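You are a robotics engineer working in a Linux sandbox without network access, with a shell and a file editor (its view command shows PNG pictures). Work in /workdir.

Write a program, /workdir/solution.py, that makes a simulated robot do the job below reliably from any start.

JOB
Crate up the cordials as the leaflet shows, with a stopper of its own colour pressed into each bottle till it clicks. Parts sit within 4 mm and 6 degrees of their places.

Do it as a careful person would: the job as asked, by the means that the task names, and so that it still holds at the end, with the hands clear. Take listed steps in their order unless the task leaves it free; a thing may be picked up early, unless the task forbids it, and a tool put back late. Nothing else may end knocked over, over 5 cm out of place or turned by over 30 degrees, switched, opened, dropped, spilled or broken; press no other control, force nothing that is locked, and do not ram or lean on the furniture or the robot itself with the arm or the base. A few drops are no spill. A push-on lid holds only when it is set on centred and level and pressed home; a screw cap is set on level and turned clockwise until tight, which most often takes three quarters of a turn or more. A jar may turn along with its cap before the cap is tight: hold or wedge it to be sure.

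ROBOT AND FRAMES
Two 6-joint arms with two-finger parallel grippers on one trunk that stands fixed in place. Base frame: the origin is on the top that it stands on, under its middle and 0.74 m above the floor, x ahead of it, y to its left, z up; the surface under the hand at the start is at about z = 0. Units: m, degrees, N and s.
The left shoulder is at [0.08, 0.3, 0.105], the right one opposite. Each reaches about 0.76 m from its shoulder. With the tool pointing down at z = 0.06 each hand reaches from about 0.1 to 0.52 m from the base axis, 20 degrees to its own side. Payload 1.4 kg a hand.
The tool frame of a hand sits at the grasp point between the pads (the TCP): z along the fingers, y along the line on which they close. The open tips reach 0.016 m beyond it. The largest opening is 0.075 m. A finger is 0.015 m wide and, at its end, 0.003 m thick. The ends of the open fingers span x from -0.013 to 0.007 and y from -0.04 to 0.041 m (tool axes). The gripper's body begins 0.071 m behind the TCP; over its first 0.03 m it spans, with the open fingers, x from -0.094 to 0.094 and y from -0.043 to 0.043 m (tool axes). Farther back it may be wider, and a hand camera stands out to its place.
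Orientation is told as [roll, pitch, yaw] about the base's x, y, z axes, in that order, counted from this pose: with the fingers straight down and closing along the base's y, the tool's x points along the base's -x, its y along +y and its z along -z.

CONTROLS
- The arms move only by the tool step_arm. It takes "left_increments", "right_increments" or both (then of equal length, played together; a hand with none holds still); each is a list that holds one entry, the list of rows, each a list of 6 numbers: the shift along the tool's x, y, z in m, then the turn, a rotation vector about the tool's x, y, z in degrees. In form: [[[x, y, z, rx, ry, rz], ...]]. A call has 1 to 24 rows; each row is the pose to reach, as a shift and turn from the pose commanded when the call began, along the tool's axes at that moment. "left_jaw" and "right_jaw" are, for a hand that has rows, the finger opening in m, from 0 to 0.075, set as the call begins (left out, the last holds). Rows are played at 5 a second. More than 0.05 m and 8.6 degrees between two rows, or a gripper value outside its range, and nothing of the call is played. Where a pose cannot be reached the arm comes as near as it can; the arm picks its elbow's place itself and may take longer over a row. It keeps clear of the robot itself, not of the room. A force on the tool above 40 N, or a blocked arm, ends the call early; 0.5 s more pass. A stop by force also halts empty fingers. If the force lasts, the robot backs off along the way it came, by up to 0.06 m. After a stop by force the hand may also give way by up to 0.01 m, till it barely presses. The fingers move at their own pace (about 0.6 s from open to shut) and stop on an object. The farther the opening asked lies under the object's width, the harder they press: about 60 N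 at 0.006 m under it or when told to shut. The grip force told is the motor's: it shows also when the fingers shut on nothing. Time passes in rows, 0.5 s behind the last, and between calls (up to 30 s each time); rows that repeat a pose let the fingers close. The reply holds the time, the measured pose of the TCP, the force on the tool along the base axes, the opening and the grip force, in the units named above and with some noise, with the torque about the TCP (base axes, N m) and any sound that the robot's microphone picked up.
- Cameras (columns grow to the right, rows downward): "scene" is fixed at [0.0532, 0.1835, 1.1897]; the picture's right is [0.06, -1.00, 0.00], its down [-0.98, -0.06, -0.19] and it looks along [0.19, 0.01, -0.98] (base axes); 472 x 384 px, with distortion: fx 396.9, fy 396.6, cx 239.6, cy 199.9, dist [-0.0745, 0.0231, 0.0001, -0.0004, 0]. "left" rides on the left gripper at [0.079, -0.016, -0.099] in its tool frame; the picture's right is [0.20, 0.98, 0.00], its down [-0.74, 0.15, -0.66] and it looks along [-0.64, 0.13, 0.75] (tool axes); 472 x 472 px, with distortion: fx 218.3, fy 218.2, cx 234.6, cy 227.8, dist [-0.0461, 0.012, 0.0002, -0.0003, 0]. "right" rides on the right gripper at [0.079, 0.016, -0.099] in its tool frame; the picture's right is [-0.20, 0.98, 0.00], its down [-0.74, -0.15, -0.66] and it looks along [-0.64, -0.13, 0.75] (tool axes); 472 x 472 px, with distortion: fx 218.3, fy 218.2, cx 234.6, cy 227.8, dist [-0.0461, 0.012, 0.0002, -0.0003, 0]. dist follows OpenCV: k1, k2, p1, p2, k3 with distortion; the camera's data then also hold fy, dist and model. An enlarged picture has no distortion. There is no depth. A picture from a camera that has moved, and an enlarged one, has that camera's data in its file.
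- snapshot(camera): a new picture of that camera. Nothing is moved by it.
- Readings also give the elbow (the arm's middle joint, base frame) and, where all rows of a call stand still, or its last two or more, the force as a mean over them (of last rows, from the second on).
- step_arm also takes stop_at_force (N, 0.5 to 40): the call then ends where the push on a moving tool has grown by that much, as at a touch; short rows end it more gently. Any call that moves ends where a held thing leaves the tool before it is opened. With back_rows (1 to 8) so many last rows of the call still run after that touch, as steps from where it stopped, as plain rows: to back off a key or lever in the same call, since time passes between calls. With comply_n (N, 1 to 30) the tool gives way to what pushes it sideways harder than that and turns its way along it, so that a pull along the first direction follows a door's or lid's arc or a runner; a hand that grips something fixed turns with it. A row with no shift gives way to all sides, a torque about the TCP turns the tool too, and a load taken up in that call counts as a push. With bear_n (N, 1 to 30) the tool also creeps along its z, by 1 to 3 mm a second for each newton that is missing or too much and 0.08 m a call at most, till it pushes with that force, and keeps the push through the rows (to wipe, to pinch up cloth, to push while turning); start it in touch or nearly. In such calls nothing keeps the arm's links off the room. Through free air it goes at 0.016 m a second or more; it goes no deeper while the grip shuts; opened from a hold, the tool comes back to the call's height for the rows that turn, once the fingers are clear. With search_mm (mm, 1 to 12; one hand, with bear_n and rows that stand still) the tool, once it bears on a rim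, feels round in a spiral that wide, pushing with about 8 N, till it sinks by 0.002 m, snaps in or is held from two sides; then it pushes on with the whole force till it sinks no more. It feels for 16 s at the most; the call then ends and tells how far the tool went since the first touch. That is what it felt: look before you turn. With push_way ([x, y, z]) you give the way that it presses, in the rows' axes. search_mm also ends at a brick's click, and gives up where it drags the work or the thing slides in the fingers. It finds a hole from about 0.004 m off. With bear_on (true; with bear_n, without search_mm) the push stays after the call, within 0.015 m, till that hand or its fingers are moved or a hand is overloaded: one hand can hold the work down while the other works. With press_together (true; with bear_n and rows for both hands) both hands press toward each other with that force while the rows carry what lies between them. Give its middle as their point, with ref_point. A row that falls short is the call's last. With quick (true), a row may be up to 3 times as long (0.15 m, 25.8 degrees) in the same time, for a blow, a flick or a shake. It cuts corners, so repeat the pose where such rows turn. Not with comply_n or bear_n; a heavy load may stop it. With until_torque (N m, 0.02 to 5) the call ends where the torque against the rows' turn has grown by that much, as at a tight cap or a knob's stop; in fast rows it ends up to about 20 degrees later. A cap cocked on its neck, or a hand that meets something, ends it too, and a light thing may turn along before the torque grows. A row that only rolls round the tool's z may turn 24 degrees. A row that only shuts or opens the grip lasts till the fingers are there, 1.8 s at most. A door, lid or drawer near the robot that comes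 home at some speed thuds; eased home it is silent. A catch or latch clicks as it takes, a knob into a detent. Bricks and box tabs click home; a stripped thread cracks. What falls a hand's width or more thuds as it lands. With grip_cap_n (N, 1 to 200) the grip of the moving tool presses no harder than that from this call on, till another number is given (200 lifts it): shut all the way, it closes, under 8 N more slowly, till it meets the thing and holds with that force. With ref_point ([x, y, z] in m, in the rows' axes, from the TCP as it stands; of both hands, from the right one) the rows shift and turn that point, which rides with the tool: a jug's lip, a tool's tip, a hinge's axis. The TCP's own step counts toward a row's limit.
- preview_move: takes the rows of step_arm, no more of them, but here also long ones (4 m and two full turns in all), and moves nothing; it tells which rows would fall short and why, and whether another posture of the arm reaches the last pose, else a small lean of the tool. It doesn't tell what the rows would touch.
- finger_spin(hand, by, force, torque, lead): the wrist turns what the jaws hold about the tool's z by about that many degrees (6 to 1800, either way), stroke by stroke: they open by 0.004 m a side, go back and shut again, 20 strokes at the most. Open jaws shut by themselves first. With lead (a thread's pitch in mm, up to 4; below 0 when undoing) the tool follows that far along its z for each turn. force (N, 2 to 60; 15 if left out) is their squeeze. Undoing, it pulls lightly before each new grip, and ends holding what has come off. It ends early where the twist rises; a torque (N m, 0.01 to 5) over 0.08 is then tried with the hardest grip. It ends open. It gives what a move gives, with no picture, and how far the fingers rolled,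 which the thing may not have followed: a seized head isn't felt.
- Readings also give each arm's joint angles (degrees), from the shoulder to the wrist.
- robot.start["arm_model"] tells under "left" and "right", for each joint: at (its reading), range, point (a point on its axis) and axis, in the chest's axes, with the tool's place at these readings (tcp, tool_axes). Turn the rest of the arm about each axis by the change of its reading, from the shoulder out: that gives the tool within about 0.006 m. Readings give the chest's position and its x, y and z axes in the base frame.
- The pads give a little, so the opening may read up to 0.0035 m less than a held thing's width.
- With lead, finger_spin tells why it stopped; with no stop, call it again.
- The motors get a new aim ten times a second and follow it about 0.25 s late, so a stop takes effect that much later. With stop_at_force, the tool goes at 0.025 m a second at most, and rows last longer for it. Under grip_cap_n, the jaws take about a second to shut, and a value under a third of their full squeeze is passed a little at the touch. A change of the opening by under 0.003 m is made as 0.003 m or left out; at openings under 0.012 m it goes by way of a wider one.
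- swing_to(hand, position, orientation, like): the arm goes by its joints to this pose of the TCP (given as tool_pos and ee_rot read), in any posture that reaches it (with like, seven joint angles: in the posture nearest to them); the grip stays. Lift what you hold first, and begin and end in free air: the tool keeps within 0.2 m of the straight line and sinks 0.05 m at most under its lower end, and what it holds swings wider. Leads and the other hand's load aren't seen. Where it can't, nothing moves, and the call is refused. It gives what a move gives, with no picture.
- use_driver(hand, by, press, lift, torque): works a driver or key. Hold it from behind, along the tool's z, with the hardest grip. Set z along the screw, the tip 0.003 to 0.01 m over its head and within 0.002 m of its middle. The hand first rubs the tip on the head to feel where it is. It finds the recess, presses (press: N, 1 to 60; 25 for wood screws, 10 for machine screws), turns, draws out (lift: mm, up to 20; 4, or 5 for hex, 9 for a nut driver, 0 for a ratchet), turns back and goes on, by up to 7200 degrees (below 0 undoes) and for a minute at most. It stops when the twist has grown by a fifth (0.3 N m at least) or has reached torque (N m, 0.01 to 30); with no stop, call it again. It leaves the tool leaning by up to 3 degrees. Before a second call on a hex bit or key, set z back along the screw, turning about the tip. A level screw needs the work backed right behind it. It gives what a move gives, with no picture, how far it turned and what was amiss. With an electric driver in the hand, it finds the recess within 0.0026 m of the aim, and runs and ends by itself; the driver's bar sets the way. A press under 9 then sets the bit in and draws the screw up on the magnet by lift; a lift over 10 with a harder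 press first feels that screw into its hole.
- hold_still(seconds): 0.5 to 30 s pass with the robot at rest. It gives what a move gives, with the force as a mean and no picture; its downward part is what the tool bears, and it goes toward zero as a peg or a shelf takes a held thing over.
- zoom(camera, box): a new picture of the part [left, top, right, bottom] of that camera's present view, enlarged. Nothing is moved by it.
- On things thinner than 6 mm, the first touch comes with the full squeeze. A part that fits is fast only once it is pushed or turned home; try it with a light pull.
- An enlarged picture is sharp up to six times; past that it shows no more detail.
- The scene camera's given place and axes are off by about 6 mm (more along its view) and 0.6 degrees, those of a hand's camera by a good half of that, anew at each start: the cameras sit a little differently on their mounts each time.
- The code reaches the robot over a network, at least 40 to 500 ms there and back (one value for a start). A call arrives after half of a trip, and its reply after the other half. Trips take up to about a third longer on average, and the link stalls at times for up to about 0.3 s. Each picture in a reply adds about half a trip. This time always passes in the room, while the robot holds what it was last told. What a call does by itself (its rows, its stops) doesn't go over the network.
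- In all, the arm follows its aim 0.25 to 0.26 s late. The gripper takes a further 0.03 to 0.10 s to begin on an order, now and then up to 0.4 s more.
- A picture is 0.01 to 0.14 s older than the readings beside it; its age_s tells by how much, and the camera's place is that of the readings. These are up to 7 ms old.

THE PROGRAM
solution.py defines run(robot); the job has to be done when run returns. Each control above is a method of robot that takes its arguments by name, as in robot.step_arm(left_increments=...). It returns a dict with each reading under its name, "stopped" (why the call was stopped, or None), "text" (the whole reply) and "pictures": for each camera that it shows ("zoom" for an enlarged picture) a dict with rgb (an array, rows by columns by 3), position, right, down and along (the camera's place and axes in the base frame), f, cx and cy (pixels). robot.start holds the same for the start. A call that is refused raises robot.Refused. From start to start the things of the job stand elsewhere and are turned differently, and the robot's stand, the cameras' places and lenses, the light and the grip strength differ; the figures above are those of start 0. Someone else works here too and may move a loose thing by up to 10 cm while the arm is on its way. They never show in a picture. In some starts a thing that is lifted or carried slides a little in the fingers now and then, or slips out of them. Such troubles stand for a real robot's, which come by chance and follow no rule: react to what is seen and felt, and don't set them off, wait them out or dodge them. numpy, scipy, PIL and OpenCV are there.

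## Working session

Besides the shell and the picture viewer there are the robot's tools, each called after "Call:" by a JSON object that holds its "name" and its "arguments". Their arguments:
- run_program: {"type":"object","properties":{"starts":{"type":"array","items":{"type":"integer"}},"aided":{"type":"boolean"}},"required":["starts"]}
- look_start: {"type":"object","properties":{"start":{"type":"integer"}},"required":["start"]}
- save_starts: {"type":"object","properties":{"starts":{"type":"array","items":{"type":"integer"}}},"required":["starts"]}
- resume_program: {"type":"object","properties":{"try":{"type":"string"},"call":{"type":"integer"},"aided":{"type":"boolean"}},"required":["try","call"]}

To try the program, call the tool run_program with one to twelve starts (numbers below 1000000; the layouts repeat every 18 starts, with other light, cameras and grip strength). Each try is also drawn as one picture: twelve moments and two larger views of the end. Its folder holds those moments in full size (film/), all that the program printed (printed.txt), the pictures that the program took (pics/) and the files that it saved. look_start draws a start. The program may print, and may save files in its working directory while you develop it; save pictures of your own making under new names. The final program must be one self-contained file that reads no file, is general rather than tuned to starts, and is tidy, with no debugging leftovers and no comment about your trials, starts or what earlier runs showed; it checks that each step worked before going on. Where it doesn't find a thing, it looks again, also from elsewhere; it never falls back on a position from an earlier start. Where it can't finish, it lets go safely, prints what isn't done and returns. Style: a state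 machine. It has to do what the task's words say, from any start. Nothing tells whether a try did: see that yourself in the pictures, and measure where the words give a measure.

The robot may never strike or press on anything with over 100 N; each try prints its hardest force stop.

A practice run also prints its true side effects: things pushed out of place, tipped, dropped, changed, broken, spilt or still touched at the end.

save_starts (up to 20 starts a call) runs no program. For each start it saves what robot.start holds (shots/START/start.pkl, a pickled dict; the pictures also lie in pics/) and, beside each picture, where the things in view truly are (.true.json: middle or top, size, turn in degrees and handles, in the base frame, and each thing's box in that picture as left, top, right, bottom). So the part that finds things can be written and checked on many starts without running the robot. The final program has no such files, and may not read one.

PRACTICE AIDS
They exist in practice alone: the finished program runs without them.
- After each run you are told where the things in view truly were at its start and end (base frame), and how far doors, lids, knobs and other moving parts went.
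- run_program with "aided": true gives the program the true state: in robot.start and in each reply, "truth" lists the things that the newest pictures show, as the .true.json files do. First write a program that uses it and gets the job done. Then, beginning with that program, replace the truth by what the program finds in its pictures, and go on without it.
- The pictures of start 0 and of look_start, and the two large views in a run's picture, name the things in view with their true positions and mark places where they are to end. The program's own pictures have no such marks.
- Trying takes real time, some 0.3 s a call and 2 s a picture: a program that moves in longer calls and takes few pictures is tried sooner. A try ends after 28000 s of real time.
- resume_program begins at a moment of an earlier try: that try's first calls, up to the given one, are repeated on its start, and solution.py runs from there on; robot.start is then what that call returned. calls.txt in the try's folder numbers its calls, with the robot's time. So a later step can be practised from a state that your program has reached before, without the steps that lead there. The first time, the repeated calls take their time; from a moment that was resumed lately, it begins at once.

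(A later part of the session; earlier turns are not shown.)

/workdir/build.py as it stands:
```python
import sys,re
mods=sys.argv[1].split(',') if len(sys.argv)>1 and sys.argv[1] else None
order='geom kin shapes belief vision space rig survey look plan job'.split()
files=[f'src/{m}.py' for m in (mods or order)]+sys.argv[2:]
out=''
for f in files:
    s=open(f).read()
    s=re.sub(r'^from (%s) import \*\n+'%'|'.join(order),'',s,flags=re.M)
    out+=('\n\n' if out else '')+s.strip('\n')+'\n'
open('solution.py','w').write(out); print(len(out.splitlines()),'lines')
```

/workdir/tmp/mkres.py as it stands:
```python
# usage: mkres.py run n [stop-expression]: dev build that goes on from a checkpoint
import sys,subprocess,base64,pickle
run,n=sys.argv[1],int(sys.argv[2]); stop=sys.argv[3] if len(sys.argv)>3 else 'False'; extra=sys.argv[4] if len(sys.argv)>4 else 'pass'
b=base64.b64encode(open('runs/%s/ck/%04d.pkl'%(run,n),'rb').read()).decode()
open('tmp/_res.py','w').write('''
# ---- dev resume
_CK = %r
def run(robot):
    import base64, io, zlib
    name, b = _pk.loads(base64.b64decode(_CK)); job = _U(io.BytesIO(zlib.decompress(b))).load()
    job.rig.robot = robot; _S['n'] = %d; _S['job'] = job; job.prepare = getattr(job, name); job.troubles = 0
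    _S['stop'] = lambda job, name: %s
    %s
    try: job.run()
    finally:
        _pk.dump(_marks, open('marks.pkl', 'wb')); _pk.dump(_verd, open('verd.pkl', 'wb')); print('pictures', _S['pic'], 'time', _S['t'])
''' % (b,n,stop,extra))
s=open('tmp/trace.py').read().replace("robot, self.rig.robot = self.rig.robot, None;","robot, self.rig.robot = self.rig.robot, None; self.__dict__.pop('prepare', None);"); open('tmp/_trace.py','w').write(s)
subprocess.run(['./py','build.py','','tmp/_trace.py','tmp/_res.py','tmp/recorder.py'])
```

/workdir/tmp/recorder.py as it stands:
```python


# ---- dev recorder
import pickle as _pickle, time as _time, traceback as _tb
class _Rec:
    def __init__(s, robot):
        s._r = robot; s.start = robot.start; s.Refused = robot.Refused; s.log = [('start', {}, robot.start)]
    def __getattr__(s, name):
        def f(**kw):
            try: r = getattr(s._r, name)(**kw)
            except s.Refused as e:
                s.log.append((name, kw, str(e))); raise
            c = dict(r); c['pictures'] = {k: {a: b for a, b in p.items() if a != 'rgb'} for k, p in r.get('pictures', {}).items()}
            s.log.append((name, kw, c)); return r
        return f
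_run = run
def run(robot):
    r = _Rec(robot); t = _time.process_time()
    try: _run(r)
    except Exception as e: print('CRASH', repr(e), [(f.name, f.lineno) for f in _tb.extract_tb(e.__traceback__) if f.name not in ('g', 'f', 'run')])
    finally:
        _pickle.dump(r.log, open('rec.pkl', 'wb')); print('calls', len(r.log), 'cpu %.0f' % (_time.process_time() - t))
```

```bash
cd /workdir && ls runs/032_start100/ck | tail -14 | tr '\n' ' '; ./lg 032_start100 340 490 | grep "APPROACH\|TROUBLE\|STOPPED" | cut -c1-160; ./py tmp/mkres.py 032_start100 491 "name=='choose'" "job.leg.failures=0"
```

```text
0270.pkl 0309.pkl 0352.pkl 0370.pkl 0417.pkl 0474.pkl 0491.pkl 0496.pkl 0501.pkl 0508.pkl 0515.pkl 0522.pkl 0529.pkl 0536.pkl  352 APPROACH plum bottle [ 326.1 -375.7 82.4] left lean 80 [ 0. 0. 153.] price 1.8 to [381.4 76.1 7.9]
 369 STOPPED stopped in row 14 (left hand): the arm was blocked; the commanded pose is now the measured one
 370 TROUBLE the left arm was stopped
 417 APPROACH plum bottle [ 394.7 -242.6 82.5] right lean 36 [ 0. 0. 153.] price 0.6 to [349.5 -51.2 7.8]
 474 APPROACH apple bottle [ 194.4 -204.8 82.4] left lean 80 [ 0. 0. 153.] price 1.9 to [337.4 6.7 7.7]
 490 STOPPED stopped in row 12 (left hand): the arm was blocked; the commanded pose is now the measured one
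2984 lines
```

Call:
{"name": "resume_program", "arguments": {"try": "032_start100", "call": 491, "aided": true}}

```text
start 100: the program ran to its end; ended at 1041 s after 37 calls; force stops 0; side effects: none; picture: runs/035_start100/film.png
truly, at the start (base frame, m): cordial crate middle [0.365, 0.013, 0.037], turned -77.0 degrees; long divider middle [0.47, 0.29, 0.055], turned -70.0 degrees; short divider middle [0.376, 0.257, 0.055], turned -70.0 degrees; short divider middle [0.423, 0.274, 0.055], turned -70.0 degrees; plum cordial bottle middle [0.394, -0.242, 0.083], turned -8.0 degrees; apple cordial bottle middle [0.195, -0.207, 0.083], turned 33.0 degrees; rhubarb cordial bottle middle [0.58, -0.191, 0.083], turned 44.0 degrees; rhubarb cordial bottle middle [0.548, -0.28, 0.083], turned 84.0 degrees; apple cordial bottle middle [0.555, -0.103, 0.083], turned -150.0 degrees; plum cordial bottle middle [0.326, -0.374, 0.083], turned -40.0 degrees; purple stopper middle [0.241, -0.392, 0.015], turned 38.0 degrees; yellow stopper middle [0.21, 0.294, 0.015], turned -162.0 degrees; pink stopper middle [0.356, -0.127, 0.015], turned -91.0 degrees; pink stopper middle [0.158, 0.018, 0.015], turned -15.0 degrees; yellow stopper middle [0.285, -0.216, 0.015], turned 22.0 degrees; purple stopper middle [0.2, 0.22, 0.015], turned 21.0 degrees
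truly, at the end (base frame, m): cordial crate middle [0.365, 0.013, 0.037], turned -77.0 degrees; long divider middle [0.365, 0.012, 0.051], turned -77.0 degrees; short divider middle [0.359, 0.041, 0.051], turned 9.0 degrees; short divider middle [0.372, -0.017, 0.051], turned 11.0 degrees; plum cordial bottle middle [0.349, -0.051, 0.091], turned 25.0 degrees; apple cordial bottle middle [0.337, 0.004, 0.091], turned 77.0 degrees; rhubarb cordial bottle middle [0.58, -0.191, 0.083], turned 44.0 degrees; rhubarb cordial bottle middle [0.406, -0.039, 0.091], turned 97.0 degrees; apple cordial bottle middle [0.394, 0.015, 0.091], turned -137.0 degrees; plum cordial bottle middle [0.38, 0.075, 0.091], turned -6.0 degrees; purple stopper middle [0.241, -0.392, 0.015], turned 38.0 degrees; yellow stopper middle [0.21, 0.294, 0.015], turned -162.0 degrees; pink stopper middle [0.356, -0.127, 0.015], turned -91.0 degrees; pink stopper middle [0.158, 0.018, 0.015], turned -15.0 degrees; yellow stopper middle [0.285, -0.216, 0.015], turned 22.0 degrees; purple stopper middle [0.2, 0.22, 0.015], turned 21.0 degrees
pictures 13 time 1040.2
calls 38 cpu 16
```

```bash
cd /workdir; ./lg 035_start100 491 560 | grep -v "fit " | cut -c1-170 | head -50; ./py tmp/mkres.py 032_start101 483 "name=='choose' and sum(bool(p.thing) for p in job.places())>=job.__dict__.setdefault('n0',sum(bool(p.thing) for p in job.places()))+1"
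```

```text
 491 RECOVER
 491 LIFT
 492 glide l miss [ 0.2 0.6 -1.9] h 17.2 push 0.0 F [ 0. 0. -6.] jaw 26.3 tilt 0.2
 493 TRUTH NEW cordial crate [365. 13. 37.] -77.0 0
 493 TRUTH NEW long divider [365. 12. 51.] -77.0 0
 493 TRUTH NEW short divider [359. 41. 51.] 9.0 1
 493 TRUTH NEW short divider [372. -17. 51.] 10.0 0
 493 TRUTH NEW plum cordial bottle [349. -51. 91.] 25.0 0
 493 TRUTH NEW rhubarb cordial bottle [ 580. -191. 83.] 44.0 0
 493 TRUTH NEW rhubarb cordial bottle [406. -39. 91.] 97.0 0
 493 TRUTH NEW plum cordial bottle [380. 75. 91.] -6.0 0
 493 TRUTH NEW purple stopper [ 241. -392. 15.] 38.0 0
 493 TRUTH NEW yellow stopper [210. 294. 15.] -162.0 0
 493 TRUTH NEW pink stopper [ 356. -127. 15.] -91.0 0
 493 TRUTH NEW pink stopper [158. 18. 15.] -15.0 0
 493 TRUTH NEW yellow stopper [ 285. -216. 15.] 22.0 0
 493 TRUTH NEW purple stopper [200. 220. 15.] 21.0 0
 496 TRUTH NEW stopper block [245. 0. 9.] -90.0 0
 496 CARRY
 498 go left [-54. -24. 37. -92. 16. 4.] miss [-0.3 -0.6 0.5]
 498 ALIGN
 499 TRUTH NEW divider rack [424. 274. 13.] -70.0 0
 503 glide l miss [ 0.5 0.5 -0.3] h 91.7 push 0.0 F [-1. -1. -2.] jaw 26.3 tilt 0.2
 507 glide l miss [-0. 2.8 -1.8] h 90.2 push 0.0 F [-0. 3. -6.] jaw 26.3 tilt 0.4
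 508 glide l miss [ 1.4 -0.3 2.1] h 94.1 push 0.0 F [-2. 3. -6.] jaw 26.3 tilt 0.2
 509 glide l miss [ 1.3 -1.4 3. ] h 95.0 push 0.0 F [ 2. -3. -1.] jaw 26.3 tilt 0.4
 510 glide l miss [-1.4 1.3 -1.3] h 90.7 push 0.0 F [ 1. -2. -2.] jaw 26.3 tilt 0.6
 511 glide l miss [-0.2 -1. 0.6] h 92.6 push 0.0 F [ 1. -1. -2.] jaw 26.3 tilt 0.2
 511 LOWER
 512 glide l miss [-0. 0.1 -0.6] h 87.0 push 0.0 F [ 2. -3. -2.] jaw 26.3 tilt 0.1
 513 glide l miss [ 0.1 -0.1 0.1] h 82.7 push 0.0 F [-1. -0. -2.] jaw 26.3 tilt 0.1
 514 glide l miss [ 0.3 -0.5 -0.9] h 76.8 push 0.0 F [ 0. 0. -1.] jaw 26.3 tilt 0.1
 515 glide l miss [ 0.3 0.6 -0.3] h 68.7 push 0.0 F [ 0. 0. -0.] jaw 26.3 tilt 0.2
 516 glide l miss [ 0.9 -0.2 0.8] h 64.8 push 0.0 F [ 1. 0. -1.] jaw 26.3 tilt 0.2
 517 glide l miss [0.4 0.5 0.8] h 59.8 push 0.0 F [ 1. -2. -2.] jaw 26.3 tilt 0.3
 518 glide l miss [-0.2 0.6 -0.1] h 34.9 push 0.0 F [ 1. 1. -1.] jaw 26.3 tilt 0.2
 519 glide l miss [ 0.6 -0.1 0.2] h 11.2 push 0.0 F [ 1. -2. -1.] jaw 26.3 tilt 0.1
 520 glide l miss [ 0.5 0.5 -0.1] h 2.9 push 0.0 F [ 1. 1. -1.] jaw 26.3 tilt 0.1
 521 glide l miss [ 2.3 -2.1 3.8] h 1.8 push 0.0 F [-0. 1. 1.] jaw 26.3 tilt 0.8
 522 glide l miss [ 3.8 -4.2 8.7] h 1.7 push 0.0 F [ 1. 0. -0.] jaw 26.2 tilt 1.4
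 523 glide l miss [ 2.3 -4.1 3. ] h 2.7 push 5.0 F [ 2. -1. 0.] jaw 26.2 tilt 1.1
 523 RELEASE
 524 glide l miss [ 0.2 -0.2 0.1] h 2.8 push 3.7 F [ 1. 0. -3.] jaw 26.2 tilt 0.1
 526 glide l miss [-1.2 0.3 -4.1] push 0.0 F [ 1. 0. -3.] jaw 56.1 tilt 0.5
 526 VERIFY
 528 BETTER apple bottle [-0.8 -1.6 0.1 -0.9 0.2 0. ] err[-0.7 0.9 -1. ] tilt 0.4/0
 528 CHOOSE
2984 lines
```

Call:
{"name": "resume_program", "arguments": {"try": "032_start101", "call": 483, "aided": true}}

```text
start 101: the program ran to its end; ended at 1374 s after 199 calls; force stops 0; side effects: none; picture: runs/036_start101/film.png
truly, at the start (base frame, m): cordial crate middle [0.398, 0.111, 0.037], turned -163.0 degrees; long divider middle [0.427, 0.33, 0.055], turned -104.0 degrees; short divider middle [0.33, 0.354, 0.055], turned -104.0 degrees; short divider middle [0.379, 0.342, 0.055], turned -104.0 degrees; plum cordial bottle middle [0.315, -0.198, 0.083], turned -136.0 degrees; apple cordial bottle middle [0.567, -0.269, 0.083], turned -46.0 degrees; rhubarb cordial bottle middle [0.4, -0.295, 0.083], turned 163.0 degrees; rhubarb cordial bottle middle [0.161, -0.066, 0.083], turned -50.0 degrees; apple cordial bottle middle [0.335, -0.1, 0.083], turned 65.0 degrees; plum cordial bottle middle [0.537, -0.077, 0.083], turned -50.0 degrees; purple stopper middle [0.31, -0.283, 0.015], turned -179.0 degrees; yellow stopper middle [0.165, 0.169, 0.015], turned -39.0 degrees; pink stopper middle [0.458, -0.039, 0.015], turned -67.0 degrees; pink stopper middle [0.139, 0.11, 0.015], turned 27.0 degrees; yellow stopper middle [0.236, -0.186, 0.015], turned 81.0 degrees; purple stopper middle [0.498, 0.332, 0.015], turned -93.0 degrees
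truly, at the end (base frame, m): cordial crate middle [0.398, 0.111, 0.037], turned -163.0 degrees; long divider middle [0.399, 0.112, 0.051], turned -163.0 degrees; short divider middle [0.37, 0.103, 0.051], turned 107.0 degrees; short divider middle [0.427, 0.12, 0.051], turned 106.0 degrees; plum cordial bottle middle [0.463, 0.099, 0.091], turned -95.0 degrees; apple cordial bottle middle [0.407, 0.085, 0.091], turned 1.0 degrees; rhubarb cordial bottle middle [0.348, 0.068, 0.091], turned -151.0 degrees; rhubarb cordial bottle middle [0.447, 0.156, 0.091], turned -13.0 degrees; apple cordial bottle middle [0.391, 0.139, 0.091], turned -106.0 degrees; plum cordial bottle middle [0.537, -0.077, 0.083], turned -50.0 degrees; purple stopper middle [0.322, -0.292, 0.015], turned 99.0 degrees; yellow stopper middle [0.165, 0.169, 0.015], turned -39.0 degrees; pink stopper middle [0.458, -0.039, 0.015], turned -67.0 degrees; pink stopper middle [0.139, 0.11, 0.015], turned 27.0 degrees; yellow stopper middle [0.236, -0.186, 0.015], turned 81.0 degrees; purple stopper middle [0.498, 0.332, 0.015], turned -93.0 degrees
Trouble: the apple bottle is not seen where it was set down.
pictures 82 time 1372.4
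calls 200 cpu 29
```

```bash
cd /workdir; ./lg 036_start101 483 700 | grep -v "glide\|TRUTH NEW [^a]\|fit [a-z]* 0\.\|fit [a-z]* $" | cut -c1-150 | head -130
```

```text
 483 RECOVER
 483 LIFT
 487 fit left bottle n80 s0.34 err[7.7 2.8 1.6] tilt 11.0/26 miss [ 28.8 -27.6 39.6]
 487 fit right bottle n144 s0.38 err[6.8 4. 1.8] tilt 10.3/26 miss [ 27.3 -25.5 39.6]
 487 fit scene bottle n56 s0.13 err[6.8 4. 1.8] tilt 10.3/26 miss [ 27.3 -25.5 39.6]
 487 BETTER apple bottle [-27.8 -0.2 0.9 0.5 16.6 1.8] err[6.8 4. 1.8] tilt 10.3/26
 487 fit left bottle n77 s0.57 err[10.6 -0.4 -1.3] tilt 25.8/26 miss [ 42.5 -48. 43.4]
 487 fit right bottle n149 s0.43 err[ 9.6 0.6 -0.3] tilt 26.1/26 miss [ 41.6 -47.4 44.6]
 487 fit scene bottle n60 s0.55 err[ 9.9 0.5 -0.1] tilt 26.1/26 miss [ 42. -47.5 44.8]
 488 CARRY
 490 go right [ 26. 5. -1. -27. -8. -4.] miss [ 2.7 -0.4 -3.3]
 490 ALIGN
 495 fit right bottle n112 s0.56 err[7.6 0.5 0.7] tilt 25.5/25 miss [ 0.9 -2.4 29.8]
 495 fit left bottle n98 s0.48 err[8.1 0.8 0.2] tilt 25.6/25 miss [ 1.6 -2. 29.4]
 495 fit scene bottle n38 s0.68 err[8.3 0.7 0.1] tilt 25.6/25 miss [ 1.8 -2. 29.3]
 502 fit right bottle n117 s0.54 err[ 8.3 -0.1 0. ] tilt 26.2/26 miss [ 0.4 0.2 20.6]
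 502 fit left bottle n104 s0.53 err[ 8.8 0.2 -0.2] tilt 26.4/26 miss [ 1.3 0.7 20.5]
 502 fit scene bottle n26 s0.69 err[ 8.7 0.2 -0. ] tilt 26.5/26 miss [ 1.2 0.7 20.7]
 505 LOWER
 511 RELEASE
 514 VERIFY
 517 fit right bottle n145 s0.10 err[64.9 45.6 59.5] tilt 26.1/91
 517 fit left bottle n151 s0.11 err[64.9 45.6 59.5] tilt 26.1/91
 517 fit scene bottle n39 s0.16 err[64.9 45.6 59.5] tilt 26.1/91
 517 fit right bottle n148 s0.09 err[64.9 45.6 59.5] tilt 26.1/91
 517 fit left bottle n140 s0.11 err[64.9 45.6 59.5] tilt 26.1/91
 517 fit scene bottle n45 s0.16 err[64.9 45.6 59.5] tilt 26.1/91
 517 NEG apple bottle right seen 1.00 match -0.83 n145 s0.10 err[64.9 45.6 59.5] tilt 26.1/91
 517 NEG apple bottle left seen 1.00 match -0.86 n151 s0.11 err[64.9 45.6 59.5] tilt 26.1/91
 517 NEG apple bottle scene seen 0.40 match -0.29 n39 s0.16 err[64.9 45.6 59.5] tilt 26.1/91
 517 LOST apple bottle [ 423.9 -165.4 83.5]
 517 TROUBLE the apple bottle is not seen where it was set down
 517 RECOVER
 519 SEARCH
 530 FOUND apple bottle left [ 366.6 -211.1 26. ] err[ 7.6 -0.1 2. ] tilt 89.5/91
 536 fit left bottle n108 s0.59 err[ 6.2 -0.1 2.2] tilt 90.5/91
 536 fit scene bottle n60 s0.25 err[ 6.2 -0.1 2.2] tilt 90.5/91
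 536 BETTER apple bottle [-0.7 2.5 -1. 1.7 1.4 2.4] err[ 6.2 -0.1 2.2] tilt 90.5/91
 536 fit left bottle n103 s0.62 err[ 7.3 -0.9 0.7] tilt 92.9/91
 536 fit scene bottle n59 s0.54 err[ 8. -1.1 0.2] tilt 92.6/91
 536 CHOOSE
 536 APPROACH apple bottle [ 367. -212.1 24.2] right lean -75 [ 0. 0. 85.] price 16.0 to [ 472.3 -264.1 26. ]
 537 go right [ 19. 6. -14. -8. -5. -9.] miss [0.4 2.4 0.8]
 540 go right [ 19. 4. 26. -45. -5. -10.] miss [-0.1 -0.8 3. ]
 540 REACH
 542 fit right bottle n119 s0.58 err[ 9.9 -0.7 0.4] tilt 93.1/91
 542 fit scene bottle n40 s0.67 err[ 9.2 -0.5 0.3] tilt 92.9/91
 545 fit right bottle n128 s0.48 err[10. -0.8 0.2] tilt 93.0/91
 549 GRASP
 550 LIFT
 553 fit right bottle n133 s0.52 err[9.8 0.4 0.3] tilt 92.4/91 miss [-22. 65.5 26.7]
 553 fit scene bottle n38 s0.70 err[9.2 0.3 0.4] tilt 92.4/91 miss [-22.6 65.4 26.8]
 554 CARRY
 556 go right [ -7. 33. -13. -17. 15. 98.] miss [1.9 2.3 1.5]
 556 ALIGN
 561 fit right bottle n127 s0.56 err[ 8.7 1.4 -0.6] tilt 89.6/89 miss [ 3. 2.9 32.8]
 561 fit left bottle n52 s0.62 err[8.7 0.8 0.2] tilt 89.5/89 miss [ 3. 2.3 33.6]
 561 fit scene bottle n40 s0.46 err[ 9.9 0.6 -0.1] tilt 89.6/89 miss [ 4.1 2.2 33.3]
 567 fit right bottle n127 s0.56 err[9.8 0.4 1.2] tilt 89.7/89 miss [-0.9 -0.1 19.8]
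 567 fit left bottle n53 s0.59 err[9.7 0.5 1. ] tilt 89.8/89 miss [-1. -0. 19.8]
 567 fit scene bottle n38 s0.64 err[9.9 0.5 0.5] tilt 89.8/89 miss [-0.9 0. 19.2]
 568 LOWER
 575 RELEASE
 578 VERIFY
 581 fit right bottle n124 s0.55 err[ 9.9 -0.5 1.6] tilt 90.8/91
 581 fit left bottle n84 s0.54 err[9.9 0.1 1.1] tilt 91.4/91
 581 fit scene bottle n32 s0.55 err[10.3 0.3 0.2] tilt 91.5/91
 581 CHOOSE
 581 APPROACH apple bottle [ 473.3 -346.7 24.2] right lean 73 [ 0. 0. 85.] price 9.0 to [ 408.6 -196.6 0. ]
 584 go right [-18. 23. -34. -6. 17. -68.] miss [1.3 1.6 3.1]
 587 go right [-18. 41. -20. -13. 17. -68.] miss [-0.9 -0.6 2.8]
 587 REACH
 589 fit right bottle n100 s0.62 err[ 8.9 -0. 0.2] tilt 91.6/91
 589 fit scene bottle n31 s0.56 err[10.1 0.5 -0. ] tilt 91.3/91
 592 fit right bottle n82 s0.62 err[10.1 1.1 -0. ] tilt 92.0/91
 595 GRASP
 596 LIFT
 599 fit right bottle n81 s0.65 err[8.8 0.5 2.4] tilt 91.2/91 miss [ 65.9 -68.4 54.2]
 599 fit scene bottle n44 s0.40 err[8.8 0.3 1.1] tilt 91.2/91 miss [ 66. -68.6 52.8]
 600 CARRY
 603 go right [ 18. -23. 65. -113. 1. -1.] miss [-0.8 -2.4 -3.2]
 603 ALIGN
 608 fit right bottle n77 s0.42 err[ 8.8 -1. 0.8] tilt 1.6/1 miss [-3.9 -4.3 28.3]
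 608 fit left bottle n65 s0.54 err[ 8.4 -1. 0.7] tilt 0.9/1 miss [-3.3 -4. 28.2]
 608 fit scene bottle n44 s0.53 err[ 8.1 -1. 0.6] tilt 0.7/1 miss [-3.3 -4. 28.1]
 613 fit right bottle n76 s0.42 err[ 9.3 -0.3 -0.2] tilt 0.6/1 miss [-0.9 -0.2 21.3]
 613 fit left bottle n76 s0.47 err[ 9. -0.4 0.4] tilt 0.9/1 miss [ 0.7 0.3 21.9]
 613 fit scene bottle n49 s0.58 err[ 8.8 -0.4 0.4] tilt 0.9/1 miss [ 0.5 0.2 21.9]
 615 LOWER
 621 RELEASE
 624 VERIFY
 627 fit right bottle n116 s0.51 err[ 9.1 -0.8 -0.4] tilt 0.0/0
 627 fit left bottle n107 s0.60 err[ 8.9 -1. -0.4] tilt 0.0/0
 627 fit scene bottle n47 s0.65 err[ 8.5 -1.1 -0.3] tilt 0.0/0
 627 CHOOSE
 627 APPROACH apple bottle [ 406.5 -195.1 82.7] left lean 60 [ 0. 0. 153.] price 1.9 to [395.9 140. 8.1]
 629 go right [-26. -26. -16. -8. 35. 76.] miss [0.8 2.7 0.6]
 630 go left [-55. 40. -47. -52. 2. 3.] miss [-2.2 1.2 -1.5]
 633 go left [-55. 35. -25. -69. 3. 3.] miss [-0.4 0.8 -1.5]
 633 REACH
 635 fit left bottle n100 s0.74 err[ 9.4 -0.4 -0.3] tilt 0.1/0
 635 fit scene bottle n53 s0.62 err[ 8.5 -0.5 -0.3] tilt 0.1/0
 638 fit left bottle n113 s0.67 err[ 8.9 -0.3 -0.3] tilt 0.1/0
 639 GRASP
 640 LIFT
 643 fit left bottle n99 s0.67 err[ 8.1 -0. -0.3] tilt 0.5/1 miss [ 10.8 -335.6 18.1]
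 643 fit scene bottle n45 s0.59 err[ 8.2 -0.3 -0.2] tilt 0.5/1 | crate n6 s0.31 err[6.4 0.7 0.2] tilt 0.2/0 miss [ 11. -335.8 18.2]
 644 CARRY
 647 go left [-21. -15. 16. -59. -10. -6.] miss [ 1.1 -1.1 1.8]
 647 ALIGN
 651 fit left bottle n89 s0.69 err[ 6.3 1. -0.3] tilt 0.1/1 miss [ 0.8 -1.2 103.1]
 651 fit right bottle n58 s0.43 err[ 6.4 0.7 -0.3] tilt 0.5/1 | crate n50 s0.48 err[7.1 0.8 0.2] tilt 0.2/0 miss [ 1.4 -1.6 103.1]
 651 fit scene bottle n64 s0.56 err[ 6. 0.4 -0.2] tilt 0.5/1 | crate n128 s0.72 err[6.7 0.6 0.2] tilt 0.2/0 miss [ 1.5 -1.6 103.2]
 660 fit left bottle n86 s0.69 err[ 5.8 1. -0.5] tilt 0.1/1 miss [ 0.7 -0.2 91.8]
 660 fit right bottle n53 s0.49 err[ 5.7 0.8 -0.3] tilt 0.0/1 | crate n52 s0.51 err[6.6 0.8 0.2] tilt 0.2/0 miss [ 0.7 -0.2 92.1]
 660 fit scene bottle n62 s0.59 err[ 5.8 0.7 -0.2] tilt 0.1/1 | crate n134 s0.69 err[6.6 0.7 0.2] tilt 0.2/0 miss [ 0.8 -0.1 92.1]
 664 LOWER
 676 RELEASE
 679 VERIFY
 682 fit left bottle n85 s0.62 err[ 6. -0.2 -0.1] tilt 0.8/0
 682 fit right bottle n20 s0.65 err[ 5. -0.5 -0. ] tilt 0.6/0
 682 fit scene bottle n65 s0.61 err[ 5.4 -0.1 -0. ] tilt 0.5/0
 682 CHOOSE
```

```bash
cd /workdir && rm -rf src_036 && cp -r src src_036 && ./py build.py && cp solution.py tmp/final_036.py && ./py build.py "" tmp/trace.py tmp/recorder.py; df -h /workdir | tail -1; du -sh runs
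```

```text
2852 lines
2971 lines
/dev/vda        252G  7.4G   74G  10% /
5.4G	runs
```

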